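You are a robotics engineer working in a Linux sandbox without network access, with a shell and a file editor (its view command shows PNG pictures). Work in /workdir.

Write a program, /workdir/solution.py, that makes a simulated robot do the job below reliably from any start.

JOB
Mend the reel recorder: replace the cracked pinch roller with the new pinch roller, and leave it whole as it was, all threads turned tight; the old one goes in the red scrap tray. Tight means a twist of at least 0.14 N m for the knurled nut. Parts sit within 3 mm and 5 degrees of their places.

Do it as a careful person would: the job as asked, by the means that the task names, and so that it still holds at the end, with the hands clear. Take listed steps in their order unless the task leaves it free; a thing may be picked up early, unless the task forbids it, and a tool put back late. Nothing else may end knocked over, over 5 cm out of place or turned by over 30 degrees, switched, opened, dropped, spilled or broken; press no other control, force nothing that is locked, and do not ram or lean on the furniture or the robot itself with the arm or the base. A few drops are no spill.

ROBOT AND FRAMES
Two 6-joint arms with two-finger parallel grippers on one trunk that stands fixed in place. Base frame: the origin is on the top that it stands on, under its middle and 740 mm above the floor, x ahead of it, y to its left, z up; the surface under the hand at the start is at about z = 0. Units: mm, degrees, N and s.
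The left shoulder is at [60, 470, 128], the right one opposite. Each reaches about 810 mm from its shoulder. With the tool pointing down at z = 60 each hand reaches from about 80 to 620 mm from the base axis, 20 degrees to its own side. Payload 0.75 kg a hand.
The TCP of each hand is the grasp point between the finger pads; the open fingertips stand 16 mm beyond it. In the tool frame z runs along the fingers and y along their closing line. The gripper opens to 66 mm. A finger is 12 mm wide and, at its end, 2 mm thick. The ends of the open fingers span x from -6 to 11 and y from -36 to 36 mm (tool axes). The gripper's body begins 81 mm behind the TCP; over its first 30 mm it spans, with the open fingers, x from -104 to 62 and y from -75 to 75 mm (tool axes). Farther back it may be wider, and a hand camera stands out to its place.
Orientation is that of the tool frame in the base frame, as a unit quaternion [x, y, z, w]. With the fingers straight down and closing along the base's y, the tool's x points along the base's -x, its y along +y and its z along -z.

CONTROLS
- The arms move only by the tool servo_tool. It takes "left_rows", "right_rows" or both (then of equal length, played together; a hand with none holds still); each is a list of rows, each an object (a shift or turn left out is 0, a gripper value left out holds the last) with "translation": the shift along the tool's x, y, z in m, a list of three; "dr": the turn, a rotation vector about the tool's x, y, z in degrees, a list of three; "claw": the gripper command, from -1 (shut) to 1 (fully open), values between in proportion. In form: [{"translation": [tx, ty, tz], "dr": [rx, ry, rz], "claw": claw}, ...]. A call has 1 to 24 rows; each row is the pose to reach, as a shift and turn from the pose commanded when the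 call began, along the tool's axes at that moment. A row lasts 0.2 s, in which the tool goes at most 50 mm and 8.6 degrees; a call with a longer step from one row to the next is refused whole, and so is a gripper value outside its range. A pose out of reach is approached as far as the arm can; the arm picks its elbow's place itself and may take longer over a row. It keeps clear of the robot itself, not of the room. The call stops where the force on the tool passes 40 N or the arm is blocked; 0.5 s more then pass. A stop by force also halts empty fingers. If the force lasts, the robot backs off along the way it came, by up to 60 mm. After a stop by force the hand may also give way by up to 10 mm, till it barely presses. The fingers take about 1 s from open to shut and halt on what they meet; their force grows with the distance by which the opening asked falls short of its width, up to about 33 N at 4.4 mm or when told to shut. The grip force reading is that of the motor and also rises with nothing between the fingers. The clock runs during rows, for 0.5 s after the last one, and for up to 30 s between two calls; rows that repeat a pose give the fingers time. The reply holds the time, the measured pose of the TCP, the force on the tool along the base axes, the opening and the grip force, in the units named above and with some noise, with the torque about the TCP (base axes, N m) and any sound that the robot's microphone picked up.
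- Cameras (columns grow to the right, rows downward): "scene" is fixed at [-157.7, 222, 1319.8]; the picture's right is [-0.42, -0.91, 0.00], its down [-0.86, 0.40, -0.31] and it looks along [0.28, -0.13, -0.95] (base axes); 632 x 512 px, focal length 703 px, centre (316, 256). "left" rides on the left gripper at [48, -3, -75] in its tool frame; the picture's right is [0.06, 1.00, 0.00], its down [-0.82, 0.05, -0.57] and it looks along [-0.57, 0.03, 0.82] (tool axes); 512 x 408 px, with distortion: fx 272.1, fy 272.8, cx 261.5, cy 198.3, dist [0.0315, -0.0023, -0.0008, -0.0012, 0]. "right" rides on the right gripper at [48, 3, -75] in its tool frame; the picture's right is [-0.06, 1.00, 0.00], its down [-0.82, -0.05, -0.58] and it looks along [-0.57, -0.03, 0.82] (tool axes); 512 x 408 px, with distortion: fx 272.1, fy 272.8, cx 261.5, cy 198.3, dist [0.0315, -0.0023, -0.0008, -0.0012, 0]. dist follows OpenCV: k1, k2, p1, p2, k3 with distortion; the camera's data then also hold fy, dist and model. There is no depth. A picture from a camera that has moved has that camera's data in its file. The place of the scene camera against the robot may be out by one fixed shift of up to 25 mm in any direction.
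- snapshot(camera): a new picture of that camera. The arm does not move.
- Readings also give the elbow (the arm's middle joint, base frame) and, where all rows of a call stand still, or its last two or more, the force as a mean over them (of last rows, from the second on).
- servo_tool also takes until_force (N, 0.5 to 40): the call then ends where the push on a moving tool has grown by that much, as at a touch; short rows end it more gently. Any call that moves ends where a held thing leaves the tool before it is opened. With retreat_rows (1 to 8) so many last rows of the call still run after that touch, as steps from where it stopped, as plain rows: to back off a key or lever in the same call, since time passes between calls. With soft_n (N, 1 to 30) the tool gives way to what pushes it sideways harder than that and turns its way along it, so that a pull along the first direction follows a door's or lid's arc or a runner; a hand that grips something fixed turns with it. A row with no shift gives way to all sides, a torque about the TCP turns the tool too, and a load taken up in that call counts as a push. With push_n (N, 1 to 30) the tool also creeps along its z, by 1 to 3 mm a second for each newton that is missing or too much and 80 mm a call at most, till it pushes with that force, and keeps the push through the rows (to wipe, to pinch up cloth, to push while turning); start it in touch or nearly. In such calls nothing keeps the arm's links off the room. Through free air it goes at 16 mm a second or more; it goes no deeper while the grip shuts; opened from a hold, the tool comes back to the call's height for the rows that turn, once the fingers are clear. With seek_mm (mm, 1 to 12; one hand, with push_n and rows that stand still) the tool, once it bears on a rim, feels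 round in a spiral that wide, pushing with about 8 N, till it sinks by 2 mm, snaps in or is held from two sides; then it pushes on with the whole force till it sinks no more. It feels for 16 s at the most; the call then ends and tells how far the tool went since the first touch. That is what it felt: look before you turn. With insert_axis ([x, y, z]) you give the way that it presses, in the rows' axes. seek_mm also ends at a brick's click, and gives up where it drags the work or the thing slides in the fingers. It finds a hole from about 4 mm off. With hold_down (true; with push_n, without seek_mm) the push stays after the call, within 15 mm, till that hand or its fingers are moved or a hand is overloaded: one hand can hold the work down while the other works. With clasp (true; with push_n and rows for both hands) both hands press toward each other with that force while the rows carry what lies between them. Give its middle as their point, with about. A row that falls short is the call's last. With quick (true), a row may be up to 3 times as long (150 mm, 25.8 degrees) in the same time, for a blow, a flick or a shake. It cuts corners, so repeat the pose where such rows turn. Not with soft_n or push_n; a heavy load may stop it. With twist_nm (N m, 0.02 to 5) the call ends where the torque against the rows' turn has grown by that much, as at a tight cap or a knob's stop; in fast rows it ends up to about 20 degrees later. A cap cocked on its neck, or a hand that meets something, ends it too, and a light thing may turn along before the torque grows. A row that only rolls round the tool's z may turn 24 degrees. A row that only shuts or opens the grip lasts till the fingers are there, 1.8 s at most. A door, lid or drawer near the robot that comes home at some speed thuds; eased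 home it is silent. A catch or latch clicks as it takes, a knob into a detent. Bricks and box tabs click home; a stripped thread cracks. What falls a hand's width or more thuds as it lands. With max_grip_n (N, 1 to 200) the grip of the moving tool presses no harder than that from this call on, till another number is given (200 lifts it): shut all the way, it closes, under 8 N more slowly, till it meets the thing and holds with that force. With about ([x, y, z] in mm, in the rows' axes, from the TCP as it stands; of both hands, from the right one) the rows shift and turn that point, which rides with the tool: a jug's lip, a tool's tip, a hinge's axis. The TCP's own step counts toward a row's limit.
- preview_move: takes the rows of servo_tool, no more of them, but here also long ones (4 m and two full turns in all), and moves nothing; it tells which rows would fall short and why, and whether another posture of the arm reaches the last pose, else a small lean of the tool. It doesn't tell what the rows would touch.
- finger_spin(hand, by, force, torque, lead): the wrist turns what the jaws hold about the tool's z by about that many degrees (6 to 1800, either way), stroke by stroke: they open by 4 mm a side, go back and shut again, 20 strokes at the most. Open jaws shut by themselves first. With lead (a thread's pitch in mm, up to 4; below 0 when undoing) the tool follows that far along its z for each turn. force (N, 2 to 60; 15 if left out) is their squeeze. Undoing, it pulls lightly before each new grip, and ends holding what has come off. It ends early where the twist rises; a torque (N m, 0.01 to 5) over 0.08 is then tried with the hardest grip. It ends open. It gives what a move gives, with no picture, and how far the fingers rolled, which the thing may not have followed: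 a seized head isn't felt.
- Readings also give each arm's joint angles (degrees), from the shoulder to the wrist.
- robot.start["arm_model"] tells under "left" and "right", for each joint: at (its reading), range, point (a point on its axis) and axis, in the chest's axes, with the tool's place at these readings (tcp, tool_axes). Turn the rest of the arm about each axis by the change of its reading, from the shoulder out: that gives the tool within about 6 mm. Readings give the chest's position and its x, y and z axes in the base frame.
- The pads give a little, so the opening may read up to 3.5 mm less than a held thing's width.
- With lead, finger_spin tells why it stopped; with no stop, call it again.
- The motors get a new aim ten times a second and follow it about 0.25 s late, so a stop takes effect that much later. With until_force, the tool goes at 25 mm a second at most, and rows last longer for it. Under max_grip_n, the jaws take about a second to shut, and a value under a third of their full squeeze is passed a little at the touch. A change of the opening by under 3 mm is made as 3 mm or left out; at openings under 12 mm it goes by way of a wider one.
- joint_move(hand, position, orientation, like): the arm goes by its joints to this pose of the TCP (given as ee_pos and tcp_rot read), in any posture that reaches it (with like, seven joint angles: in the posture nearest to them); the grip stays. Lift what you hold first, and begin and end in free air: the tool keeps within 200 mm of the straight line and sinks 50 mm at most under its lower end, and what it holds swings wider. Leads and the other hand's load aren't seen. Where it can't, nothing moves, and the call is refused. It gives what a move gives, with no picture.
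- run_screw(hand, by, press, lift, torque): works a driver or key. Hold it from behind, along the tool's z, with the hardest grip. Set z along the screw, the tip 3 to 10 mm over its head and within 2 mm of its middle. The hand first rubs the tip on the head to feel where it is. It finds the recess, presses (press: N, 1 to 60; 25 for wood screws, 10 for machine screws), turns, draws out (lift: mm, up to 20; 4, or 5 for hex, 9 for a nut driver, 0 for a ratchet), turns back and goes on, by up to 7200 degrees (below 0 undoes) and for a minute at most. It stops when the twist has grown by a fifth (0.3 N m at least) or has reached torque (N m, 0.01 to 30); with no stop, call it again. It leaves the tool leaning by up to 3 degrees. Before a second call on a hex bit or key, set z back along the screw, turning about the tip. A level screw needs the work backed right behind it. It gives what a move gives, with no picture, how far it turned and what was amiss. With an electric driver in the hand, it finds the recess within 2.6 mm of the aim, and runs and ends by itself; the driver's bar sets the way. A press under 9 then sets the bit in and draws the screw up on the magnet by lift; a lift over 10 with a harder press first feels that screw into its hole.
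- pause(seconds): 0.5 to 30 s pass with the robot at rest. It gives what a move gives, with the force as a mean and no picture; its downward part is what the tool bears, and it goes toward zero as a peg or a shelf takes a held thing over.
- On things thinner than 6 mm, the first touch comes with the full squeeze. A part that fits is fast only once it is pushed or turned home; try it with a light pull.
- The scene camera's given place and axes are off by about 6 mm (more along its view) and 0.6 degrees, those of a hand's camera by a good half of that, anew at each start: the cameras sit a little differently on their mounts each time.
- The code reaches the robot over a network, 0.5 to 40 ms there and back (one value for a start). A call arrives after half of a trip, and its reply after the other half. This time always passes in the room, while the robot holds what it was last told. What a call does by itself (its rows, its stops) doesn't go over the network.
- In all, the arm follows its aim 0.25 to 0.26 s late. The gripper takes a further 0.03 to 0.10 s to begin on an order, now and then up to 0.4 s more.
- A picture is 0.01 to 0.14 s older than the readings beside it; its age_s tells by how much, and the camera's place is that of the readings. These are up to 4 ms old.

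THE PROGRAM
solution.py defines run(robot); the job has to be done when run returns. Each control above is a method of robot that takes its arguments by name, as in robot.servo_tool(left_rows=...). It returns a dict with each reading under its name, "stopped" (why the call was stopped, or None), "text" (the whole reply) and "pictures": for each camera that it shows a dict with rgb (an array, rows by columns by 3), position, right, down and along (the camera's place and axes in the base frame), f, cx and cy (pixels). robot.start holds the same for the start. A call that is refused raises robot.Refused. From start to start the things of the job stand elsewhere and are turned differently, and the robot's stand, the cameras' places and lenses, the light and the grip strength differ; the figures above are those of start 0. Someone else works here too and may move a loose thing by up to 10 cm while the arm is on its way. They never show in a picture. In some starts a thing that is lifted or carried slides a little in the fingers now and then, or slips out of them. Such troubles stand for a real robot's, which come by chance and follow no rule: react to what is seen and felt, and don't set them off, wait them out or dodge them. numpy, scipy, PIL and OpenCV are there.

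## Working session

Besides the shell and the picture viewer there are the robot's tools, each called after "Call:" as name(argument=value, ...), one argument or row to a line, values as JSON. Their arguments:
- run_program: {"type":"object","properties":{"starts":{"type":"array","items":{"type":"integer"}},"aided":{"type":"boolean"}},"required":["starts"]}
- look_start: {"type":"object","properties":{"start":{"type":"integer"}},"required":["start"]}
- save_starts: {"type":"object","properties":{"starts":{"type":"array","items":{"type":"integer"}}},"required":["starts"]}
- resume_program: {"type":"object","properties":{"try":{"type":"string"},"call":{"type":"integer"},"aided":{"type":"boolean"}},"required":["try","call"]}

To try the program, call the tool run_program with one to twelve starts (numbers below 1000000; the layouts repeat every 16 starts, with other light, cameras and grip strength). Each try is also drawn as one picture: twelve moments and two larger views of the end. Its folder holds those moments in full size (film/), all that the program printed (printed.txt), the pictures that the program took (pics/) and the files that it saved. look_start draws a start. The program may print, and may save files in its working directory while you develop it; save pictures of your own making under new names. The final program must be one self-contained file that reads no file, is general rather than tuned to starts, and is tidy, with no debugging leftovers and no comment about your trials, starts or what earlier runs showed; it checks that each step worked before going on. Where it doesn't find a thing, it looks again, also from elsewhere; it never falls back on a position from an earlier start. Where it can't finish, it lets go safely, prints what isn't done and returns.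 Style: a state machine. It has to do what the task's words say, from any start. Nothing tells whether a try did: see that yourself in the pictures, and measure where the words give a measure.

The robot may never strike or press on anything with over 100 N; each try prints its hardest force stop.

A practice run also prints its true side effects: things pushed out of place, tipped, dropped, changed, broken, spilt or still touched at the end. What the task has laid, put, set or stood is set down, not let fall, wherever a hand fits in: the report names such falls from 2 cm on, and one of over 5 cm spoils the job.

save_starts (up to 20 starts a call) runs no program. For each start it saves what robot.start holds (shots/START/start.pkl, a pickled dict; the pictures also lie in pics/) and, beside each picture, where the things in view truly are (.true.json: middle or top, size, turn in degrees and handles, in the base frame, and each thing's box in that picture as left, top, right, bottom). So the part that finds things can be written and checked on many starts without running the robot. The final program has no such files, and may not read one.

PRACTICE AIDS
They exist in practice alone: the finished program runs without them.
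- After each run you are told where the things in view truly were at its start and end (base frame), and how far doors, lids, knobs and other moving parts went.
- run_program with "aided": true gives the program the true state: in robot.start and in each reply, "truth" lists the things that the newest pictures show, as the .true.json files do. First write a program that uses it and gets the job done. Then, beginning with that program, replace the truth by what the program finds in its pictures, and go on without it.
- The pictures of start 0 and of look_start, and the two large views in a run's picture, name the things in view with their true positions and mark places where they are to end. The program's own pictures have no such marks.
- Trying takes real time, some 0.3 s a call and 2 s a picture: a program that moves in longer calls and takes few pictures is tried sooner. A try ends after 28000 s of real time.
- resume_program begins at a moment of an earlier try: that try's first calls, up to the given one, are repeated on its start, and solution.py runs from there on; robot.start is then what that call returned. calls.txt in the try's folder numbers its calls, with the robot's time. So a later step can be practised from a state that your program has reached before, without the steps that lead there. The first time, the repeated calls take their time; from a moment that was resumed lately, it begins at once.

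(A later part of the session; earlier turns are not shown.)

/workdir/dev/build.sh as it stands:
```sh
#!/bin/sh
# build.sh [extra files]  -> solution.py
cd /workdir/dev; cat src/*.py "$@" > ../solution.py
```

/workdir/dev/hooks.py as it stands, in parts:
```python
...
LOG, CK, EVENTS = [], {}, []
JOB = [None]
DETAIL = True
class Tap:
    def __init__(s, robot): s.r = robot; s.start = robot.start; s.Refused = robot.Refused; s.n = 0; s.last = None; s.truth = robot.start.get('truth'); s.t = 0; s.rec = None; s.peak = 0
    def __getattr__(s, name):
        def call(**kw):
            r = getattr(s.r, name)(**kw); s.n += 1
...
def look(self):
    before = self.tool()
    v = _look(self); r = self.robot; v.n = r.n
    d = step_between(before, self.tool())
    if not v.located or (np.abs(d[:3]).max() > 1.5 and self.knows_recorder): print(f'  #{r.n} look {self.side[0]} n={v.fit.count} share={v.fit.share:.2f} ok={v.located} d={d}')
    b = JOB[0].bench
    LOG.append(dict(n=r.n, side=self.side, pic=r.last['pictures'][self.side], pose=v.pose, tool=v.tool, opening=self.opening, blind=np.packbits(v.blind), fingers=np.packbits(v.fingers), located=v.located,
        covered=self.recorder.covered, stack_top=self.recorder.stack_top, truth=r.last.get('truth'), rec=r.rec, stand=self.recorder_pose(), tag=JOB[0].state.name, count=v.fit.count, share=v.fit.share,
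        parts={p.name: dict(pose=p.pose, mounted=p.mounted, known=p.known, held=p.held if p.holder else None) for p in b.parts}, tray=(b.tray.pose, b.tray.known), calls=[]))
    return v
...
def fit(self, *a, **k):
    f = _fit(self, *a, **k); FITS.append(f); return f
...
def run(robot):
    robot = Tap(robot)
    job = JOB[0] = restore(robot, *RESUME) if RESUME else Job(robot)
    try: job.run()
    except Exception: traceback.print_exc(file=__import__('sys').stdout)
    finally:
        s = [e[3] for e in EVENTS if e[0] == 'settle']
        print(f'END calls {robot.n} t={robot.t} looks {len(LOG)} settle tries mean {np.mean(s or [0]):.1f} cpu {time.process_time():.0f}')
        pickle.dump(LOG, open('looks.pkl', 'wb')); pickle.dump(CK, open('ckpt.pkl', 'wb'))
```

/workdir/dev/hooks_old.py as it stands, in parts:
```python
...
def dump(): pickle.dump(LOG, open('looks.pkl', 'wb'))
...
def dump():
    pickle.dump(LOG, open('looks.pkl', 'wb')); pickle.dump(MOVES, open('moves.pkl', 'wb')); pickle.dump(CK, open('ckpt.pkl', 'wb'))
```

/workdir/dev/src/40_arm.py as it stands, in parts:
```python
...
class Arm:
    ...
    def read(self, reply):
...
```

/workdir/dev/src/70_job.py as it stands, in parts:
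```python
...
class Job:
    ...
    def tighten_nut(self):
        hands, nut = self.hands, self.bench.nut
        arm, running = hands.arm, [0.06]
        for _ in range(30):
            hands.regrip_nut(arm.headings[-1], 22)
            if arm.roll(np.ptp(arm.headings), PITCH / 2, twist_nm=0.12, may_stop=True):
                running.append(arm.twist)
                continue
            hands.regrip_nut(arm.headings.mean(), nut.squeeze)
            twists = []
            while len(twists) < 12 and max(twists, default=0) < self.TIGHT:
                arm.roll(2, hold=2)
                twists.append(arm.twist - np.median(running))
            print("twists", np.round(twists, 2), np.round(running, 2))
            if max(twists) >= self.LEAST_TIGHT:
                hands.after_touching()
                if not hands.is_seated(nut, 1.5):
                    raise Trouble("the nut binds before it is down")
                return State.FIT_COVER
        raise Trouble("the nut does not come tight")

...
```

```bash
cd /workdir; grep -v "find knurled ok" runs/021_start0/printed.txt | cut -c1-170 | head -90
```

```text
#0 t=0 survey
  #13 look l n=63 share=0.94 ok=True d=[ 0.7 -1.2  1.5  0.  -0.1 -0.1]
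  #13 find new pin ok [-189.8  -56.9   11.9] n=80 s=0.84 fits=9 err [ 0.1  0.1 -0.6] tilt 0 cpu 0.3
  #25 look r n=27 share=0.96 ok=False d=[-0.3 -0.1  0.1 -0.  -0.  -0.1]
  #25 find red scr ok [220. -41.   0.] score=0.93 err [0.  0.8 0. ] tilt 0 cpu 0.1
#25 t=47.5 remove_cover
  #28 find head co ok [  0.3 -43.2  66.3] n=158 s=0.94 fits=1 err [ 0.4 -0.8 -0.2] tilt 0 cpu 0.0
  #31 find head co ok [ -0.  -43.4  66. ] n=162 s=0.98 fits=1 err [ 0.1 -1.  -0.5] tilt 0 cpu 0.0
  #33 find head co ok [ -1.1 -43.1  66. ] n=147 s=0.87 fits=1 err [-1.1 -0.6 -0.5] tilt 0 cpu 0.0
  #38 TEXT ['heard: pop']
  #38 press -5 moved [-0.4  0.3  3.4] F [1.4, 5.3, -3.5]
  #39 press -5 moved [ 0.2 -0.2  1.8] F [-0.7, -5.1, -9.2]
  #41 hand head co ok d=[ 0.7  0.   0.1 -0.1  0.   0.1] n=144 s=0.97 fits=1 err [-0.4 -0.9  0.1] tilt 0 open 44.1
  #44 look r n=91 share=0.87 ok=True d=[-0.9  1.5  0.5 -0.   0.1 -0. ]
  #44 hand head co ok d=[ 0.2  0.2 -0.1 -0.2 -0.3  0. ] n=148 s=1.00 fits=1 err [-0.  -0.1 -0. ] tilt 0 open 44.1
  #50 find head co ok [220.3  99.8  11.9] n=160 s=0.99 fits=1 err [ 0.2 -0.8 -0.6] tilt 0 cpu 0.0
#50 t=77.1 remove_nut
  #128 press -4 moved [-0.   0.2  0.2] F [-1.0, -8.0, -19.7]
  #129 press -4 moved [0.1 0.  0.1] F [-1.1, -9.7, -23.7]
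  #140 press -4 moved [0.1 0.2 0.2] F [-0.5, -7.7, -13.2]
  #141 press -4 moved [-0.1 -0.  -0. ] F [-1.2, -6.5, -12.5]
  #151 press -4 moved [0.1 0.2 0.2] F [-1.5, -9.0, -20.0]
  #152 press -4 moved [-0.1 -0.  -0. ] F [-0.5, -9.2, -18.2]
  #161 press -4 moved [-2.2  0.2  6.4] F [0.1, 0.8, -6.7]
  #163 hand knurled ok d=[-0.9 -0.   1.3 -0.  -0.6 -0. ] n=55 s=0.72 fits=1 err [-0.4 -0.8 -0.6] tilt 1 open 22.0
  #166 look r n=0 share=0.00 ok=False d=[-0.1 -0.1 -0.1 -0.   0.1  0. ]
  #166 hand knurled ok d=[-0.2 -0.   0.  -0.  -0.6 -0. ] n=63 s=0.83 fits=1 err [ 0.5  0.9 -1. ] tilt 2 open 22.0
  #172 look r n=0 share=0.00 ok=False d=[-0. -0. -0. -0.  0.  0.]
#172 t=235.9 remove_washer
  #176 find dust wa ok [ 23.9 -45.9  87.5] n=55 s=0.83 fits=1 err [ 0.4 -0.7  0.5] tilt 0 cpu 0.0
  #178 find dust wa ok [ 23.9 -45.9  87.2] n=53 s=0.80 fits=1 err [ 0.4 -0.7  0.2] tilt 0 cpu 0.0
  #180 find dust wa ok [ 23.9 -45.9  87.6] n=56 s=0.85 fits=1 err [ 0.4 -0.7  0.6] tilt 0 cpu 0.0
  #183 press -5 moved [-0.4  0.3  2.5] F [1.2, 4.9, -5.8]
  #184 press -5 moved [ 0.1 -0.   1.5] F [-1.3, -3.2, -8.0]
  #186 hand dust wa ok d=[-1.  -0.   0.4  0.   0.9 -0. ] n=62 s=0.81 fits=1 err [-0.3  0.7  0. ] tilt 0 open 19.9
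  #189 look r n=0 share=0.00 ok=False d=[ 0.1 -0.5  0.1  0.1 -0.   0.1]
  #189 hand dust wa ok d=[-0.3 -0.   0.4 -0.  -2.1 -0. ] n=66 s=0.87 fits=1 err [ 0.4  0.1 -0.2] tilt 1 open 19.6
  #195 look r n=0 share=0.00 ok=False d=[ 0. -0.  0.  0. -0.  0.]
  #195 find dust wa ok [261.5  30.7  11.9] n=96 s=0.98 fits=1 err [ 0.2 -0.  -0.1] tilt 0 cpu 0.0
#195 t=259.7 scrap_roller
  #199 find cracked ok [ 23.9 -45.9  74.6] n=81 s=0.94 fits=1 err [-0.6 -0.9  0.1] tilt 0 cpu 0.0
  #201 find cracked ok [ 23.9 -45.9  74.6] n=75 s=0.84 fits=1 err [-0.6 -0.9  0.1] tilt 0 cpu 0.0
  #205 find cracked ok [ 23.9 -45.9  74.3] n=72 s=0.87 fits=1 err [-0.6 -0.9 -0.2] tilt 0 cpu 0.0
  #209 press -5 moved [-0.2  0.3  2.2] F [0.5, -1.2, -8.8]
  #210 press -5 moved [-0.   0.   0.4] F [0.3, -3.8, -10.9]
  #211 press -9 moved [ 0.2 -0.2  1.3] F [0.7, -4.9, -12.1]
  #213 hand cracked ok d=[-1.5 -0.   0.9  0.   0.6  0. ] n=76 s=0.94 fits=1 err [-0.1  0.9 -0.1] tilt 0 open 23.2
  #215 look r n=0 share=0.00 ok=False d=[-0.  -0.4  0.3  0.  -0.   0. ]
  #215 find red scr ok [221. -40.   0.] score=0.58 err [1.  1.8 0. ] tilt 0 cpu 0.1
  #217 look r n=0 share=0.00 ok=False d=[-0. -0.  0.  0. -0.  0.]
  #217 hand cracked ok d=[ 0.1  0.  -0.3  0.  -0.4 -0. ] n=74 s=0.91 fits=1 err [-0.2  0.2  0. ] tilt 0 open 23.2
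  #223 look r n=0 share=0.00 ok=False d=[-0. -0.  0.  0. -0.  0.]
  #223 find cracked ok [220.8 -40.5  16.3] n=93 s=0.95 fits=1 err [-0.   0.2 -0.2] tilt 0 cpu 0.0
#223 t=289.6 fit_roller
  #232 look l n=16 share=1.00 ok=False d=[-0.1  0.  -0.5 -0.   0.1 -0. ]
  #232 find new pin ok [-189.2  -57.9   11.5] n=85 s=0.88 fits=1 err [ 0.7 -0.9 -1. ] tilt 0 cpu 0.0
  #234 look l n=0 share=0.00 ok=False d=[-0.  0. -0. -0.  0. -0.]
  #234 find new pin ok [-188.8  -58.1   11.1] n=87 s=0.89 fits=1 err [ 1.1 -1.1 -1.4] tilt 0 cpu 0.0
  #238 look l n=0 share=0.00 ok=False d=[-0.  0. -0. -0.  0. -0.]
  #238 find new pin ok [-188.9  -58.2   11.2] n=89 s=0.91 fits=1 err [ 1.  -1.2 -1.3] tilt 0 cpu 0.0
  #241 look l n=0 share=0.00 ok=False d=[-0.  0. -0. -0.  0. -0.]
  #241 hand new pin ok d=[ 0.4  0.  -0.   0.   0.4  0. ] n=75 s=0.97 fits=1 err [ 0.9 -1.8 -0.8] tilt 0 open 23.2
  #244 hand new pin ok d=[-0.  -0.   0.1  0.   0.  -0. ] n=76 s=0.99 fits=1 err [ 0.2  0.9 -0.8] tilt 0 open 23.2
  #246 hand new pin ok d=[-0.   0.   0.1  0.   0.1 -0. ] n=78 s=1.00 fits=1 err [ 0.3  0.5 -0.5] tilt 0 open 23.2
  #256 lower new pin ok=True calls 6 off [ 0.1  0.4 -0.1]
  #260 find new pin ok [ 23.9 -45.9  73.2] n=79 s=0.94 fits=9 err [ 0.3  0.3 -1.3] tilt 0 cpu 0.1
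#260 t=334.3 fit_washer
  #268 look r n=0 share=0.00 ok=False d=[-0.   0.1  0.1  0.   0.  -0. ]
  #268 find dust wa ok [261.5  30.   12. ] n=88 s=0.90 fits=1 err [ 0.2 -0.7  0. ] tilt 0 cpu 0.0
  #270 look r n=0 share=0.00 ok=False d=[-0.  0.  0.  0.  0. -0.]
  #270 find dust wa ok [261.   29.5  11.8] n=97 s=0.99 fits=1 err [-0.3 -1.1 -0.2] tilt 0 cpu 0.0
  #272 look r n=0 share=0.00 ok=False d=[-0.  0.  0.  0.  0. -0.]
  #272 find dust wa ok [261.1  29.6  11.9] n=98 s=1.00 fits=1 err [-0.2 -1.  -0.1] tilt 0 cpu 0.0
  #275 look r n=0 share=0.00 ok=False d=[-0.  0.  0.  0.  0. -0.]
  #275 hand dust wa ok d=[-0.2 -0.1  0.2 -0.  -0.3 -0. ] n=74 s=0.99 fits=1 err [ 0.6 -1.1 -0.4] tilt 0 open 19.2
  #278 hand dust wa ok d=[ 0.3 -0.  -0.3 -0.   1.4  0. ] n=68 s=0.91 fits=1 err [-0.1 -0.3  0.1] tilt 0 open 19.2
  #280 hand dust wa ok d=[ 0.   0.  -0.  -0.  -0.1  0. ] n=74 s=0.99 fits=1 err [0.  0.1 0.2] tilt 1 open 19.2
  #287 lower dust wa ok=True calls 3 off [ 0.1 -0.2 -0.2]
  #291 find dust wa ok [ 23.9 -45.9  86.9] n=65 s=0.87 fits=6 err [ 0.3  0.3 -0.1] tilt 0 cpu 0.1
#291 t=368.7 start_nut
  #296 look r n=5 share=1.00 ok=False d=[-0.1 -0.5  0.3 -0.1 -0.   0. ]
  #298 look r n=0 share=0.00 ok=False d=[-0. -0.  0. -0. -0.  0.]
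  #300 look r n=0 share=0.00 ok=False d=[-0. -0.  0. -0. -0.  0.]
  #303 look r n=0 share=0.00 ok=False d=[-0. -0.  0. -0. -0.  0.]
  #303 hand knurled ok d=[-0.8 -0.1  1.4  0.  -2.2  0. ] n=71 s=0.93 fits=1 err [-0.  -0.3 -1.3] tilt 0 open 22.0
  #306 hand knurled ok d=[ 0.1  0.  -0.1  0.   0.1  0. ] n=58 s=0.76 fits=1 err [-0.2 -0.8 -1.7] tilt 2 open 22.0
  #309 hand knurled ok d=[ 0.6  0.  -0.6  0.   0.7  0. ] n=56 s=0.75 fits=1 err [-0.3 -0.2 -0.7] tilt 2 open 22.0
  #311 lower knurled ok=True calls 1 off [ 0.3  0.  -0.7]
  #312 press 2 moved [0.1 0.  0. ] F [-1.2, -1.6, 6.6]
#313 t=394.6 tighten_nut
```

View /workdir/runs/021_start0/film.png

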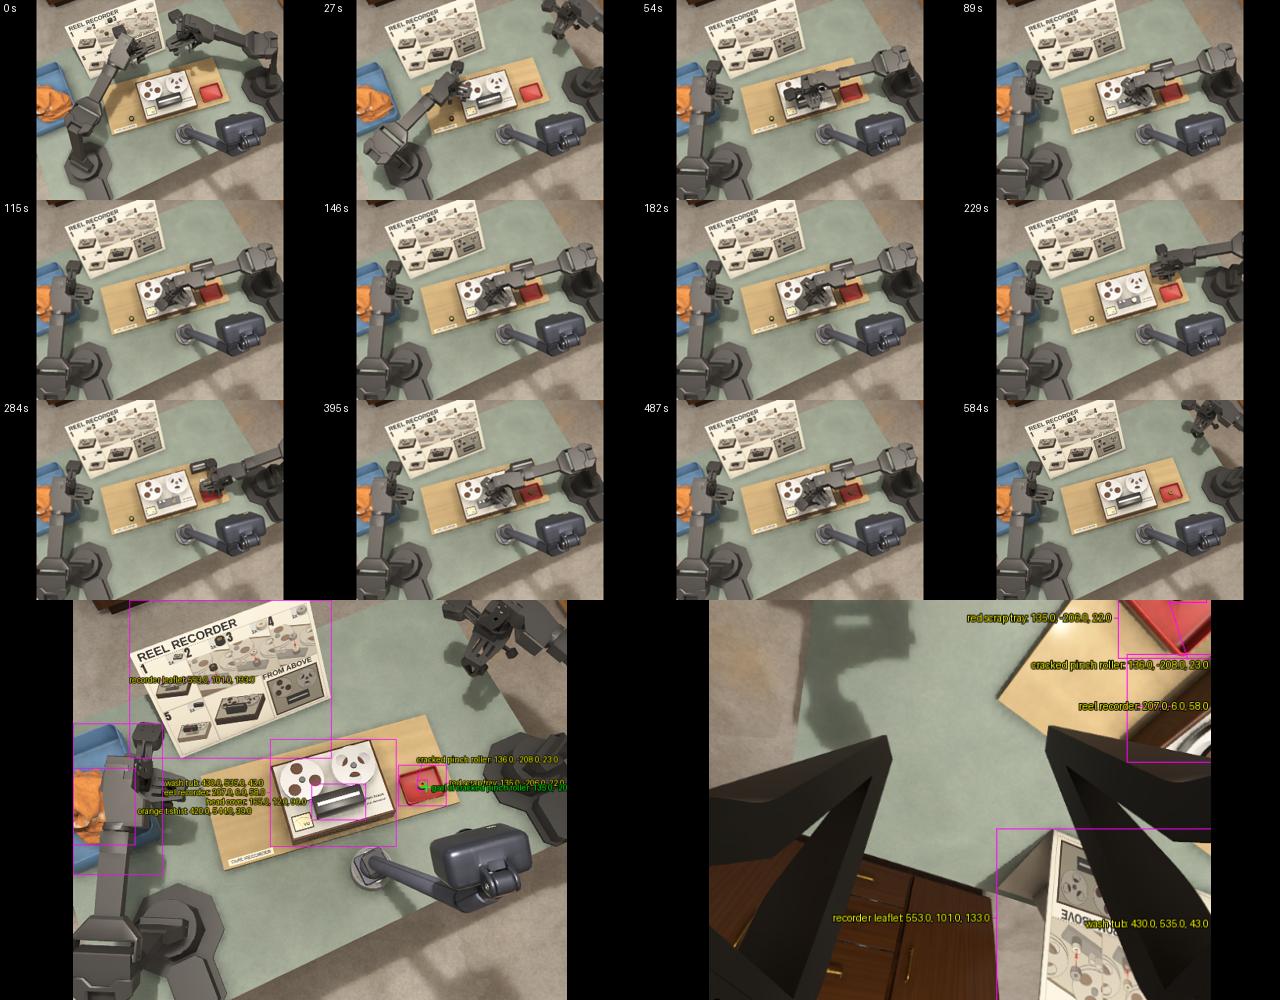

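```bash
cd /workdir/dev; python3 - <<'E'
p='hooks.py'; s=open(p).read()
s=s.replace("DETAIL = True\n","""DETAIL = True
import builtins
LINES = []
def print(*a, **k): LINES.append(' '.join(str(x) for x in a))
""")
s=s.replace("if not v.located or (np.abs","if (not v.located and v.fit.seen.sum() > 40) or (np.abs")
s=s.replace("except Exception: traceback.print_exc(file=__import__('sys').stdout)","except Exception: print('CRASH', traceback.format_exc())")
s=s.replace("""        pickle.dump(LOG, open('looks.pkl', 'wb'))""","""        open('log.txt', 'w').write('\\n'.join(LINES) + '\\n')
        for l in [l for l in LINES if l.startswith(('Trouble', 'Further', 'CRASH', 'Not done'))][:6]: builtins.print(l[-160:])
        pickle.dump(LOG, open('looks.pkl', 'wb'))""")
open(p,'w').write(s)
p='src/70_job.py'; s=open(p).read()
s=s.replace('print("twists", np.round(twists, 2), np.round(running, 2))','print("twists", np.round(twists, 2).tolist(), np.round(running, 2).tolist())')
open(p,'w').write(s)
E
./build.sh hooks.py; du -sh ../runs/021_start0
```

```text
92M	../runs/021_start0
```

Call:
run_program(
  starts=[1,2,3,4,5,6],
  aided=true,
)

```text
start 1: the program ran to its end; ended at 675 s after 620 calls; force stops 0; side effects: none; picture: runs/022_start1/film.png
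truly, at the start (base frame, mm): reel recorder middle [204.0, -60.0, 58.0], turned -90.0 degrees; new pinch roller middle [148.0, 130.0, 19.0], turned -90.0 degrees; head cover middle [161.0, -60.0, 90.0], turned -90.0 degrees; red scrap tray top [161.0, -280.0, 16.0], turned -90.0 degrees; orange t-shirt middle [470.0, 494.0, 39.0], its own corners (two of the hem, then the upper outer ends) [[465.0, 413.0, 6.0], [447.0, 489.0, 5.0], [568.0, 510.0, 5.0], [397.0, 433.0, 7.0]], the middle of its top edge [523.0, 586.0, 6.0], 17% lying open; wash tub middle [480.0, 485.0, 43.0], turned -90.0 degrees; red scrap tray middle [161.0, -280.0, 22.0], turned -90.0 degrees; recorder leaflet middle [552.0, 113.0, 133.0], turned -101.0 degrees
truly, at the end (base frame, mm): reel recorder middle [204.0, -60.0, 58.0], turned -90.0 degrees; new pinch roller middle [148.0, 130.0, 19.0], turned -90.0 degrees; dust washer middle [233.0, -319.0, 16.0], turned -91.0 degrees; knurled nut middle [231.0, -260.0, 18.0], turned 156.0 degrees; head cover middle [303.0, -280.0, 36.0], turned -90.0 degrees; cracked pinch roller middle [162.0, -280.0, 23.0], turned -90.0 degrees; red scrap tray top [161.0, -279.0, 16.0], turned -90.0 degrees; red scrap tray middle [161.0, -279.0, 22.0], turned -90.0 degrees; orange t-shirt middle [470.0, 494.0, 39.0], its own corners (two of the hem, then the upper outer ends) [[465.0, 413.0, 6.0], [447.0, 489.0, 5.0], [568.0, 510.0, 5.0], [397.0, 433.0, 7.0]], the middle of its top edge [523.0, 586.0, 6.0], 17% lying open; wash tub middle [480.0, 485.0, 43.0], turned -90.0 degrees; recorder project board middle [222.0, -60.0, 6.0], turned -90.0 degrees; recorder leaflet middle [552.0, 113.0, 133.0], turned -101.0 degrees
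Trouble in the step 'put the cracked roller in the scrap tray': the cracked pinch roller cannot be picked up.
Trouble in the step 'put the cracked roller in the scrap tray': the cracked pinch roller cannot be picked up.
Trouble in the step 'put the cracked roller in the scrap tray': the cracked pinch roller cannot be picked up.
Trouble in the step 'put the cracked roller in the scrap tray': the cracked pinch roller cannot be picked up.
Trouble in the step 'put the cracked roller in the scrap tray': the cracked pinch roller cannot be picked up.
oller; put the dust washer back; put the knurled nut back; turn the knurled nut tight; snap the head cover home; check that the cracked roller lies in the tray.

start 2: the program ran to its end; ended at 1046 s after 695 calls; force stops 0; side effects: none; picture: runs/022_start2/film.png
truly, at the start (base frame, mm): reel recorder middle [210.0, -28.0, 58.0], turned -91.0 degrees; new pinch roller middle [157.0, 163.0, 19.0], turned -91.0 degrees; head cover middle [167.0, -27.0, 90.0], turned -91.0 degrees; red scrap tray top [164.0, -247.0, 16.0], turned -91.0 degrees; recorder leaflet middle [495.0, 108.0, 133.0], turned -91.0 degrees; red scrap tray middle [164.0, -247.0, 22.0], turned -91.0 degrees; recorder project board middle [228.0, -28.0, 6.0], turned -91.0 degrees
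truly, at the end (base frame, mm): reel recorder middle [210.0, -28.0, 58.0], turned -91.0 degrees; new pinch roller middle [163.0, -51.0, 81.0], turned -91.0 degrees; knurled nut middle [163.0, -51.0, 101.0], turned -160.0 degrees; head cover middle [251.0, -393.0, 23.0], turned 27.0 degrees; cracked pinch roller middle [165.0, -248.0, 23.0], turned -106.0 degrees; red scrap tray top [164.0, -247.0, 16.0], turned -91.0 degrees; red scrap tray middle [164.0, -247.0, 22.0], turned -91.0 degrees; orange t-shirt middle [420.0, 544.0, 39.0], its own corners (two of the hem, then the upper outer ends) [[416.0, 463.0, 6.0], [397.0, 539.0, 5.0], [518.0, 560.0, 5.0], [347.0, 483.0, 7.0]], the middle of its top edge [473.0, 636.0, 6.0], 17% lying open; wash tub middle [430.0, 535.0, 43.0], turned -90.0 degrees; recorder leaflet middle [495.0, 108.0, 133.0], turned -91.0 degrees; recorder project board middle [228.0, -28.0, 6.0], turned -91.0 degrees
Trouble in the step 'lift off the dust washer': the fingers did not get hold of the dust washer.
'snap the head cover home': the right arm was stopped (stopped in row 6 (right hand): the held thing left the tool; the commanded pose is now the measured one).
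Trouble in the step 'snap the head cover home': the head cover cannot be picked up.
Trouble in the step 'snap the head cover home': the head cover cannot be picked up.
Trouble in the step 'snap the head cover home': the head cover cannot be picked up.
Trouble in the step 'snap the head cover home': the head cover cannot be picked up.

start 3: the program ran to its end; ended at 607 s after 475 calls; force stops 0; side effects: none; picture: runs/022_start3/film.png
truly, at the start (base frame, mm): reel recorder middle [259.0, -4.0, 58.0], turned -79.0 degrees; new pinch roller middle [168.0, 172.0, 19.0], turned -79.0 degrees; head cover middle [217.0, -12.0, 90.0], turned -79.0 degrees; red scrap tray top [259.0, -228.0, 16.0], turned -79.0 degrees; red scrap tray middle [259.0, -228.0, 22.0], turned -79.0 degrees; recorder project board middle [277.0, -1.0, 6.0], turned -79.0 degrees; recorder leaflet middle [576.0, -60.0, 133.0], turned -91.0 degrees
truly, at the end (base frame, mm): reel recorder middle [259.0, -4.0, 58.0], turned -79.0 degrees; new pinch roller middle [218.0, -36.0, 81.0], turned -79.0 degrees; knurled nut middle [218.0, -36.0, 101.0], turned -65.0 degrees; head cover middle [217.0, -12.0, 90.0], turned -79.0 degrees; cracked pinch roller middle [259.0, -228.0, 23.0], turned -72.0 degrees; red scrap tray top [259.0, -228.0, 16.0], turned -79.0 degrees; red scrap tray middle [259.0, -228.0, 22.0], turned -79.0 degrees; orange t-shirt middle [470.0, 544.0, 39.0], its own corners (two of the hem, then the upper outer ends) [[466.0, 463.0, 6.0], [447.0, 539.0, 5.0], [568.0, 560.0, 5.0], [397.0, 483.0, 7.0]], the middle of its top edge [523.0, 636.0, 6.0], 17% lying open; wash tub middle [480.0, 535.0, 43.0], turned -90.0 degrees

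start 4: the program ran to its end; ended at 548 s after 433 calls; force stops 0; side effects: none; picture: runs/022_start4/film.png
truly, at the start (base frame, mm): reel recorder middle [252.0, -26.0, 58.0], turned -88.0 degrees; new pinch roller middle [189.0, 162.0, 19.0], turned -88.0 degrees; head cover middle [209.0, -28.0, 90.0], turned -88.0 degrees; red scrap tray top [218.0, -248.0, 16.0], turned -88.0 degrees; red scrap tray middle [218.0, -248.0, 22.0], turned -88.0 degrees; recorder project board middle [270.0, -26.0, 6.0], turned -88.0 degrees; recorder leaflet middle [534.0, 170.0, 133.0], turned -87.0 degrees
truly, at the end (base frame, mm): reel recorder middle [252.0, -26.0, 58.0], turned -88.0 degrees; new pinch roller middle [207.0, -52.0, 81.0], turned -88.0 degrees; knurled nut middle [207.0, -52.0, 101.0], turned -81.0 degrees; head cover middle [209.0, -28.0, 90.0], turned -88.0 degrees; cracked pinch roller middle [217.0, -249.0, 23.0], turned -83.0 degrees; red scrap tray top [218.0, -248.0, 16.0], turned -88.0 degrees; red scrap tray middle [218.0, -248.0, 22.0], turned -88.0 degrees; orange t-shirt middle [420.0, 544.0, 39.0], its own corners (two of the hem, then the upper outer ends) [[416.0, 463.0, 6.0], [397.0, 539.0, 5.0], [518.0, 560.0, 5.0], [347.0, 483.0, 7.0]], the middle of its top edge [473.0, 636.0, 6.0], 17% lying open; wash tub middle [430.0, 535.0, 43.0], turned -90.0 degrees; recorder leaflet middle [534.0, 170.0, 133.0], turned -87.0 degrees; recorder project board middle [270.0, -26.0, 6.0], turned -88.0 degrees

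start 5: the program ran to its end; ended at 697 s after 528 calls; force stops 0; side effects: none; picture: runs/022_start5/film.png
truly, at the start (base frame, mm): reel recorder middle [231.0, -46.0, 58.0], turned -82.0 degrees; new pinch roller middle [147.0, 134.0, 19.0], turned -82.0 degrees; head cover middle [189.0, -52.0, 90.0], turned -82.0 degrees; red scrap tray top [221.0, -269.0, 16.0], turned -82.0 degrees; recorder project board middle [249.0, -43.0, 6.0], turned -82.0 degrees; red scrap tray middle [221.0, -269.0, 22.0], turned -82.0 degrees; recorder leaflet middle [585.0, 61.0, 133.0], turned -85.0 degrees
truly, at the end (base frame, mm): reel recorder middle [231.0, -45.0, 58.0], turned -82.0 degrees; new pinch roller middle [189.0, -76.0, 81.0], turned -81.0 degrees; head cover middle [189.0, -51.0, 90.0], turned -82.0 degrees; cracked pinch roller middle [222.0, -270.0, 23.0], turned -82.0 degrees; red scrap tray top [221.0, -269.0, 16.0], turned -82.0 degrees; red scrap tray middle [221.0, -269.0, 22.0], turned -82.0 degrees; orange t-shirt middle [470.0, 444.0, 39.0], its own corners (two of the hem, then the upper outer ends) [[465.0, 363.0, 6.0], [447.0, 439.0, 5.0], [568.0, 460.0, 5.0], [397.0, 383.0, 7.0]], the middle of its top edge [523.0, 536.0, 6.0], 17% lying open; wash tub middle [480.0, 435.0, 43.0], turned -90.0 degrees; recorder project board middle [249.0, -43.0, 6.0], turned -82.0 degrees
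Trouble in the step 'fit the new roller': the new pinch roller does not go onto its seat.

start 6: the program ran to its end; ended at 668 s after 499 calls; force stops 0; side effects: none; picture: runs/022_start6/film.png
truly, at the start (base frame, mm): reel recorder middle [206.0, -46.0, 58.0], turned -97.0 degrees; new pinch roller middle [171.0, 149.0, 19.0], turned -96.0 degrees; head cover middle [164.0, -42.0, 90.0], turned -97.0 degrees; red scrap tray top [140.0, -260.0, 16.0], turned -96.0 degrees; recorder project board middle [224.0, -48.0, 6.0], turned -96.0 degrees; red scrap tray middle [140.0, -260.0, 22.0], turned -96.0 degrees; recorder leaflet middle [598.0, 48.0, 133.0], turned -90.0 degrees
truly, at the end (base frame, mm): reel recorder middle [206.0, -46.0, 58.0], turned -96.0 degrees; new pinch roller middle [158.0, -65.0, 81.0], turned -96.0 degrees; dust washer middle [158.0, -66.0, 91.0], turned -97.0 degrees; knurled nut middle [158.0, -65.0, 102.0], turned -88.0 degrees; head cover middle [281.0, -276.0, 36.0], turned -97.0 degrees; cracked pinch roller middle [140.0, -260.0, 23.0], turned -96.0 degrees; red scrap tray top [140.0, -260.0, 16.0], turned -97.0 degrees; recorder project board middle [224.0, -48.0, 6.0], turned -96.0 degrees; red scrap tray middle [140.0, -260.0, 22.0], turned -97.0 degrees; orange t-shirt middle [470.0, 494.0, 39.0], its own corners (two of the hem, then the upper outer ends) [[465.0, 413.0, 6.0], [447.0, 489.0, 5.0], [568.0, 510.0, 5.0], [397.0, 433.0, 7.0]], the middle of its top edge [523.0, 586.0, 6.0], 17% lying open; wash tub middle [480.0, 485.0, 43.0], turned -90.0 degrees
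Trouble in the step 'lift off the dust washer': the recorder is not where it was.
Trouble in the step 'put the cracked roller in the scrap tray': the recorder is not where it was.
Trouble in the step 'put the cracked roller in the scrap tray': the recorder is not where it was.
Trouble in the step 'put the cracked roller in the scrap tray': the recorder is not where it was.
Trouble in the step 'put the cracked roller in the scrap tray': the recorder is not where it was.
Trouble in the step 'turn the knurled nut tight': the nut is not on its post.
```

```bash
cd /workdir; sed -n '/scrap_roller/,$p' runs/022_start1/log.txt | cut -c1-170 | head -30; echo ....; sed -n '/remove_washer/,/scrap_roller/p' runs/022_start2/log.txt | cut -c1-170 | head -30; sed -n '/fit_cover/,$p' runs/022_start2/log.txt | cut -c1-170 | head -30
```

```text
#189 t=260.8 scrap_roller
  #193 find cracked ok [ 23.9 -45.9  73.8] n=88 s=0.99 fits=1 err [-0.1  0.1 -0.7] tilt 0 cpu 0.0
  #195 find cracked ok [ 23.9 -45.9  73.7] n=75 s=0.90 fits=1 err [-0.1  0.1 -0.8] tilt 0 cpu 0.0
  #197 find cracked NO [ 23.9 -45.9  73.7] n=70 s=0.84 fits=1 err [-0.1  0.1 -0.8] tilt 0 cpu 0.0
  #200 find cracked ok [ 23.9 -45.9  74.1] n=80 s=0.98 fits=9 err [-0.1  0.1 -0.4] tilt 0 cpu 0.1
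  #203 find cracked ok [ 23.9 -45.9  73.9] n=83 s=0.95 fits=1 err [-0.1  0.1 -0.6] tilt 0 cpu 0.0
  #205 find cracked ok [ 23.9 -45.9  73.8] n=76 s=0.93 fits=1 err [-0.1  0.1 -0.7] tilt 0 cpu 0.0
  #207 find cracked NO [ 23.9 -45.9  73.8] n=71 s=0.85 fits=1 err [-0.1  0.1 -0.7] tilt 0 cpu 0.0
  #210 find cracked ok [ 23.9 -45.9  74.1] n=79 s=0.96 fits=9 err [-0.1  0.1 -0.4] tilt 0 cpu 0.1
  #213 find cracked ok [ 23.9 -45.9  74.1] n=83 s=0.95 fits=1 err [-0.1  0.1 -0.4] tilt 0 cpu 0.0
  #215 find cracked ok [ 23.9 -45.9  74. ] n=74 s=0.90 fits=1 err [-0.1  0.1 -0.5] tilt 0 cpu 0.0
  #218 find cracked NO [ 23.9 -45.9  74. ] n=62 s=0.74 fits=1 err [-0.1  0.1 -0.5] tilt 0 cpu 0.0
  #221 find cracked ok [ 23.9 -45.9  74.1] n=80 s=0.99 fits=9 err [-0.1  0.1 -0.4] tilt 0 cpu 0.1
  #224 find cracked ok [ 23.9 -45.9  73.8] n=84 s=0.97 fits=1 err [-0.1  0.1 -0.7] tilt 0 cpu 0.0
  #227 find cracked ok [ 23.9 -45.9  74. ] n=76 s=0.92 fits=1 err [-0.1  0.1 -0.5] tilt 0 cpu 0.0
  #229 find cracked NO [ 23.9 -45.9  74. ] n=67 s=0.79 fits=1 err [-0.1  0.1 -0.5] tilt 0 cpu 0.0
  #232 find cracked ok [ 23.9 -45.9  74.2] n=80 s=0.96 fits=9 err [-0.1  0.1 -0.3] tilt 0 cpu 0.1
  #235 find cracked ok [ 23.9 -45.9  73.7] n=83 s=0.95 fits=1 err [-0.1  0.1 -0.8] tilt 0 cpu 0.0
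  #237 find cracked ok [ 23.9 -45.9  73.9] n=76 s=0.92 fits=1 err [-0.1  0.1 -0.6] tilt 0 cpu 0.0
  #239 find cracked NO [ 23.9 -45.9  73.9] n=72 s=0.86 fits=1 err [-0.1  0.1 -0.6] tilt 0 cpu 0.0
  #242 find cracked ok [ 23.9 -45.9  74.4] n=79 s=0.96 fits=9 err [-0.1  0.1 -0.1] tilt 0 cpu 0.1
  #245 find cracked ok [ 23.9 -45.9  73.7] n=83 s=0.95 fits=1 err [-0.1  0.1 -0.8] tilt 0 cpu 0.0
  #247 find cracked ok [ 23.9 -45.9  73.7] n=78 s=0.94 fits=1 err [-0.1  0.1 -0.8] tilt 0 cpu 0.0
  #252 find cracked NO [ 23.9 -45.9  73.7] n=68 s=0.81 fits=1 err [-0.1  0.1 -0.8] tilt 0 cpu 0.0
  #255 find cracked ok [ 23.9 -45.9  74.3] n=80 s=0.95 fits=9 err [-0.1  0.1 -0.2] tilt 0 cpu 0.1
  #258 find cracked ok [ 23.9 -45.9  73.9] n=84 s=0.97 fits=1 err [-0.1  0.1 -0.6] tilt 0 cpu 0.0
  #260 find cracked ok [ 23.9 -45.9  73.9] n=74 s=0.90 fits=1 err [-0.1  0.1 -0.6] tilt 0 cpu 0.0
  #262 find cracked NO [ 23.9 -45.9  73.9] n=68 s=0.81 fits=1 err [-0.1  0.1 -0.6] tilt 0 cpu 0.0
  #265 find cracked ok [ 23.9 -45.9  74.2] n=81 s=0.96 fits=9 err [-0.1  0.1 -0.3] tilt 0 cpu 0.1
  #268 find cracked ok [ 23.9 -45.9  73.7] n=83 s=0.95 fits=1 err [-0.1  0.1 -0.8] tilt 0 cpu 0.0
....
#167 t=229.1 remove_washer
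  #171 find dust wa ok [ 23.9 -45.9  87.2] n=54 s=0.81 fits=1 err [ 0.2 -0.3  0.2] tilt 0 cpu 0.0
  #173 find dust wa ok [ 23.9 -45.9  87.1] n=52 s=0.78 fits=1 err [ 0.2 -0.3  0.1] tilt 0 cpu 0.0
  #175 find dust wa ok [ 23.9 -45.9  87. ] n=53 s=0.83 fits=1 err [ 0.2 -0.3 -0. ] tilt 0 cpu 0.0
Trouble in the step 'lift off the dust washer': the fingers did not get hold of the dust washer.
#179 t=242.8 remove_washer
  #181 find dust wa ok [ 23.9 -45.9  87.2] n=63 s=0.89 fits=6 err [ 0.2 -0.3  0.2] tilt 0 cpu 0.1
  #184 find dust wa ok [ 23.9 -45.9  87.4] n=54 s=0.81 fits=1 err [ 0.2 -0.3  0.4] tilt 0 cpu 0.0
  #186 find dust wa ok [ 23.9 -45.9  87.1] n=55 s=0.82 fits=1 err [ 0.2 -0.3  0.1] tilt 0 cpu 0.0
  #191 find dust wa ok [ 23.9 -45.9  86.9] n=54 s=0.84 fits=1 err [ 0.2 -0.3 -0.1] tilt 0 cpu 0.0
  #194 press -5 moved [-0.1 -0.2  2.4] F [-0.3, -4.7, -8.2]
  #195 press -5 moved [0.  0.1 2.7] F [-1.2, -5.0, -7.9]
  #197 hand dust wa ok d=[ 0.1 -0.1 -0.2  0.   1.  -0. ] n=60 s=0.82 fits=1 err [ 0.5 -0.2 -0.2] tilt 0 open 18.7
  #200 hand dust wa ok d=[-0.1  0.  -0.1 -0.  -1.3  0. ] n=65 s=0.90 fits=1 err [0.3 1.  0.1] tilt 1 open 18.7
  #206 find dust wa ok [249.6  30.2  12.7] n=92 s=0.93 fits=1 err [0.1 0.8 0.7] tilt 0 cpu 0.0
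#206 t=268.8 scrap_roller
#435 t=543.2 fit_cover
  #439 find head co ok [219.5 100.1  11.7] n=168 s=0.99 fits=1 err [-0.8  0.2 -0.8] tilt 0 cpu 0.0
  #441 find head co ok [219.6 100.1  11.7] n=168 s=0.99 fits=1 err [-0.7  0.2 -0.8] tilt 0 cpu 0.0
  #443 find head co ok [219.1 100.1  11.7] n=169 s=0.98 fits=1 err [-1.2  0.3 -0.8] tilt 0 cpu 0.0
  #446 hand head co ok d=[-3.4  0.1 15.1 -0.3 -0.2  0.4] n=147 s=0.90 fits=6 err [-5.1  0.2 -0.6] tilt 0 open 44.5
  #448 TEXT ['stopped in row 6 (right hand): the held thing left the tool; the commanded pose is now the measured one']
Trouble in the step 'snap the head cover home': the right arm was stopped (stopped in row 6 (right hand): the held thing left the tool; the commanded pose is now the meas
#452 t=562.4 fit_cover
  #454 find head co NO [121.7  37.7 102.5] n=38 s=0.30 fits=2 err [-242.5   -9.7  103. ] tilt 90 cpu 1.4
  #456 find head co NO [121.7  37.7 102.5] n=24 s=0.13 fits=4 err [-242.5   -9.7  103. ] tilt 90 cpu 1.4
  #458 find head co NO [121.7  37.7 102.5] n=84 s=0.44 fits=3 err [-242.5   -9.7  103. ] tilt 90 cpu 1.4
  #460 find head co NO [121.7  37.7 102.5] n=64 s=0.34 fits=4 err [-242.5   -9.7  103. ] tilt 90 cpu 1.5
  #462 find head co NO [121.7  37.7 102.5] n=49 s=0.32 fits=2 err [-242.5   -9.7  103. ] tilt 90 cpu 1.4
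  #464 find head co NO [121.7  37.7 102.5] n=21 s=0.48 fits=1 err [-242.5   -9.7  103. ] tilt 90 cpu 1.3
  #466 find head co NO [121.7  37.7 102.5] n=71 s=0.39 fits=7 err [-242.5   -9.7  103. ] tilt 90 cpu 1.5
  #468 find head co NO [121.7  37.7 102.5] n=73 s=0.40 fits=4 err [-242.5   -9.7  103. ] tilt 90 cpu 1.5
  #470 find head co NO [121.7  37.7 102.5] n=24 s=0.16 fits=2 err [-242.5   -9.7  103. ] tilt 90 cpu 1.4
  #472 find head co ok [  90.5 -120.2   -0. ] n=89 s=0.53 fits=6 err [-273.7 -167.5    0.5] tilt 90 cpu 1.5
  #476 find head co NO [  90.5 -120.2   -0. ] n=29 s=0.17 fits=2 err [-273.7 -167.5    0.5] tilt 90 cpu 1.4
  #479 find head co ok [  71.6 -116.8    0.1] n=109 s=0.59 fits=5 err [-292.6 -164.2    0.6] tilt 90 cpu 1.4
  #483 find head co NO [  71.6 -116.8    0.1] n=60 s=0.35 fits=5 err [-292.6 -164.2    0.6] tilt 90 cpu 1.4
  #485 find head co ok [  89.  -120.2   -0. ] n=101 s=0.58 fits=7 err [-275.2 -167.6    0.5] tilt 90 cpu 1.4
  #489 find head co NO [  89.  -120.2   -0. ] n=42 s=0.25 fits=1 err [-275.2 -167.6    0.5] tilt 90 cpu 1.2
  #492 find head co ok [  88.7 -120.4    0. ] n=98 s=0.56 fits=8 err [-275.6 -167.7    0.5] tilt 90 cpu 1.6
  #496 find head co NO [  88.7 -120.4    0. ] n=41 s=0.23 fits=1 err [-275.6 -167.7    0.5] tilt 90 cpu 1.4
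  #499 find head co ok [  90.5 -120.3    0. ] n=95 s=0.54 fits=7 err [-273.7 -167.7    0.5] tilt 90 cpu 1.5
  #503 find head co NO [  90.5 -120.3    0. ] n=35 s=0.20 fits=1 err [-273.7 -167.7    0.5] tilt 90 cpu 1.3
  #506 find head co ok [  89.1 -120.2   -0. ] n=102 s=0.58 fits=6 err [-275.2 -167.6    0.5] tilt 90 cpu 1.5
  #510 find head co NO [  89.1 -120.2   -0. ] n=36 s=0.20 fits=1 err [-275.2 -167.6    0.5] tilt 90 cpu 1.3
  #513 find head co ok [  89.5 -120.1   -0.1] n=98 s=0.56 fits=6 err [-274.8 -167.4    0.4] tilt 90 cpu 1.4
```

```bash
cd /workdir; sed -n '/fit_roller/,/fit_washer/p' runs/022_start5/log.txt | cut -c1-170 | head -60; echo ....; grep -B3 -A1 "Trouble" runs/022_start6/log.txt | cut -c1-170 | head -50
```

```text
#215 t=294.0 fit_roller
  #224 find new pin ok [-190.4  -56.5   11.6] n=89 s=0.91 fits=1 err [-0.4  1.6 -0.9] tilt 0 cpu 0.0
  #226 find new pin ok [-190.3  -56.8   11.5] n=84 s=0.86 fits=1 err [-0.4  1.3 -1. ] tilt 0 cpu 0.0
  #228 find new pin ok [-190.1  -56.7   11.5] n=86 s=0.87 fits=1 err [-0.2  1.4 -1. ] tilt 0 cpu 0.0
  #231 hand new pin ok d=[-0.   0.   0.3 -0.  -0.   0. ] n=76 s=0.97 fits=1 err [-0.3  1.1 -0.2] tilt 0 open 23.0
  #234 hand new pin ok d=[-0.1  0.   0.2  0.   0.1 -0. ] n=76 s=0.97 fits=1 err [-0.1  1.  -0.6] tilt 0 open 23.0
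  #242 find new pin ok [-100.1  -59.8   65.6] n=82 s=0.84 fits=1 err [ 0.4  0.8 -0.9] tilt 0 cpu 0.0
  #250 find new pin ok [-100.1  -59.9   65.5] n=88 s=0.90 fits=1 err [ 0.4  0.7 -1. ] tilt 0 cpu 0.0
  #252 find new pin ok [-100.   -59.9   65.6] n=89 s=0.91 fits=1 err [ 0.4  0.7 -0.9] tilt 0 cpu 0.0
  #256 find new pin ok [-100.1  -60.    65.8] n=85 s=0.87 fits=1 err [ 0.3  0.6 -0.7] tilt 0 cpu 0.0
  #259 hand new pin ok d=[-0.5 -0.  -0.   0.  -0.   0. ] n=79 s=0.99 fits=1 err [ 0.5  0.9 -0.2] tilt 0 open 23.0
  #262 hand new pin ok d=[ 0.1 -0.  -0.   0.   0.2  0. ] n=80 s=1.00 fits=1 err [ 0.2  0.9 -0.4] tilt 0 open 23.0
  #264 hand new pin ok d=[-0.  -0.  -0.   0.  -0.1  0. ] n=78 s=0.97 fits=1 err [-0.   0.9 -0.1] tilt 0 open 23.0
  #268 lower new pin ok=False calls 3 off [-1.1 -0.1 29.5]
  #270 hand new pin ok d=[ 0.  0. -0.  0. -0.  0.] n=80 s=1.00 fits=1 err [-0.2  0.6 -0.3] tilt 0 open 23.0
  #273 hand new pin ok d=[-0.  -0.  -0.   0.  -0.1  0. ] n=77 s=0.96 fits=1 err [-0.4  0.6 -0.1] tilt 0 open 23.0
  #280 lower new pin ok=False calls 4 off [-0.1  0.9 20.7]
  #282 hand new pin ok d=[-0.1 -0.   0.  -0.   0.  -0. ] n=79 s=0.99 fits=1 err [-0.5  1.3 -0.7] tilt 0 open 23.0
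  #285 hand new pin ok d=[ 0.  -0.  -0.1 -0.  -0.  -0. ] n=77 s=0.96 fits=1 err [ 0.3  0.7 -0.6] tilt 0 open 23.0
  #290 lower new pin ok=False calls 4 off [-0.2  0.6 20.4]
  #292 hand new pin ok d=[ 0.  0. -0. -0. -0. -0.] n=80 s=1.00 fits=1 err [ 0.3  0.7 -0.4] tilt 0 open 23.0
  #295 hand new pin ok d=[-0. -0.  0.  0. -0.  0.] n=78 s=0.97 fits=1 err [ 0.2  1.  -0. ] tilt 0 open 23.0
  #301 lower new pin ok=False calls 5 off [-0.2  1.  20.6]
Trouble in the step 'fit the new roller': the new pinch roller does not go onto its seat.
#303 t=403.6 fit_roller
  #305 hand new pin ok d=[ 0.   0.  -0.1  0.   0.   0. ] n=80 s=1.00 fits=1 err [-0.3  1.1 -0.8] tilt 0 open 23.0
  #307 hand new pin ok d=[-0.  -0.  -0.   0.  -0.1  0. ] n=78 s=0.97 fits=1 err [ 0.3  1.4 -0.6] tilt 0 open 23.0
  #316 lower new pin ok=False calls 4 off [-0.4  0.7 20.6]
  #318 hand new pin ok d=[ 0.  0. -0. -0.  0. -0.] n=80 s=1.00 fits=1 err [-0.7  0.8 -1. ] tilt 0 open 23.0
  #320 hand new pin ok d=[-0.  -0.  -0.   0.  -0.1  0. ] n=77 s=0.96 fits=1 err [-0.8  1.5 -0.7] tilt 0 open 23.0
  #331 lower new pin ok=True calls 6 off [0.1 1.2 1. ]
  #335 look r n=166 share=0.67 ok=True d=[ 0.3 -1.6  0.1  0.1 -0.  -0.1]
  #335 find new pin ok [ 23.9 -45.9  73.6] n=71 s=0.85 fits=9 err [-0.9  0.  -0.9] tilt 0 cpu 0.1
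#335 t=441.9 fit_washer
....
  #173 find dust wa ok [ 23.9 -45.9  87.9] n=59 s=0.88 fits=1 err [ 0.  -0.1  0.9] tilt 0 cpu 0.0
  #176 find dust wa ok [ 23.9 -45.9  87.6] n=51 s=0.77 fits=1 err [ 0.  -0.1  0.6] tilt 0 cpu 0.0
  #178 look r n=105 share=0.50 ok=False d=[ 0.   0.1 -0.1  0.   0.  -0. ]
Trouble in the step 'lift off the dust washer': the recorder is not where it was.
#179 t=248.4 remove_washer
--
  #214 find cracked ok [ 23.9 -45.9  73.8] n=83 s=0.94 fits=1 err [ 0.  -0.1 -0.7] tilt 0 cpu 0.0
  #216 find cracked ok [ 23.9 -45.9  73.6] n=76 s=0.92 fits=1 err [ 0.  -0.1 -0.9] tilt 0 cpu 0.0
  #221 look r n=92 share=0.48 ok=False d=[ 0.   0.2 -0.1 -0.   0.  -0. ]
Trouble in the step 'put the cracked roller in the scrap tray': the recorder is not where it was.
#222 t=301.5 scrap_roller
  #233 find cracked ok [ 23.9 -45.9  73.9] n=83 s=0.95 fits=1 err [ 0.  -0.1 -0.6] tilt 0 cpu 0.0
  #235 find cracked ok [ 23.9 -45.9  73.7] n=77 s=0.93 fits=1 err [ 0.  -0.1 -0.8] tilt 0 cpu 0.0
  #241 look r n=94 share=0.49 ok=False d=[ 0.   0.3 -0.1  0.   0.  -0. ]
Trouble in the step 'put the cracked roller in the scrap tray': the recorder is not where it was.
#242 t=330.3 scrap_roller
  #253 find cracked ok [ 23.9 -45.9  73.9] n=84 s=0.95 fits=1 err [ 0.  -0.1 -0.6] tilt 0 cpu 0.0
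  #255 find cracked ok [ 23.9 -45.9  73.5] n=77 s=0.93 fits=1 err [ 0.  -0.1 -1. ] tilt 0 cpu 0.0
  #257 look r n=95 share=0.49 ok=False d=[ 0.1  0.3 -0.1  0.   0.  -0. ]
Trouble in the step 'put the cracked roller in the scrap tray': the recorder is not where it was.
#258 t=354.8 scrap_roller
  #269 find cracked ok [ 23.9 -45.9  73.9] n=85 s=0.98 fits=1 err [ 0.  -0.1 -0.6] tilt 0 cpu 0.0
  #271 find cracked ok [ 23.9 -45.9  73.7] n=76 s=0.92 fits=1 err [ 0.  -0.1 -0.8] tilt 0 cpu 0.0
  #273 look r n=94 share=0.47 ok=False d=[ 0.   0.2 -0.1  0.   0.  -0. ]
Trouble in the step 'put the cracked roller in the scrap tray': the recorder is not where it was.
#274 t=379.2 scrap_roller
--
  #481 find knurled ok [ 23.9 -45.9  97.2] n=65 s=0.66 fits=1 err [ 0.  -0.1 -0.3] tilt 0 cpu 0.0
  #489 find knurled ok [ 23.9 -45.9  97.1] n=59 s=0.60 fits=1 err [ 0.  -0.1 -0.4] tilt 0 cpu 0.0
  #497 find knurled NO [ 23.9 -45.9  96.9] n=48 s=0.48 fits=1 err [ 0.  -0.1  0.4] tilt 0 cpu 0.0
Trouble in the step 'turn the knurled nut tight': the nut is not on its post.
#498 t=667.5 tighten_nut
```

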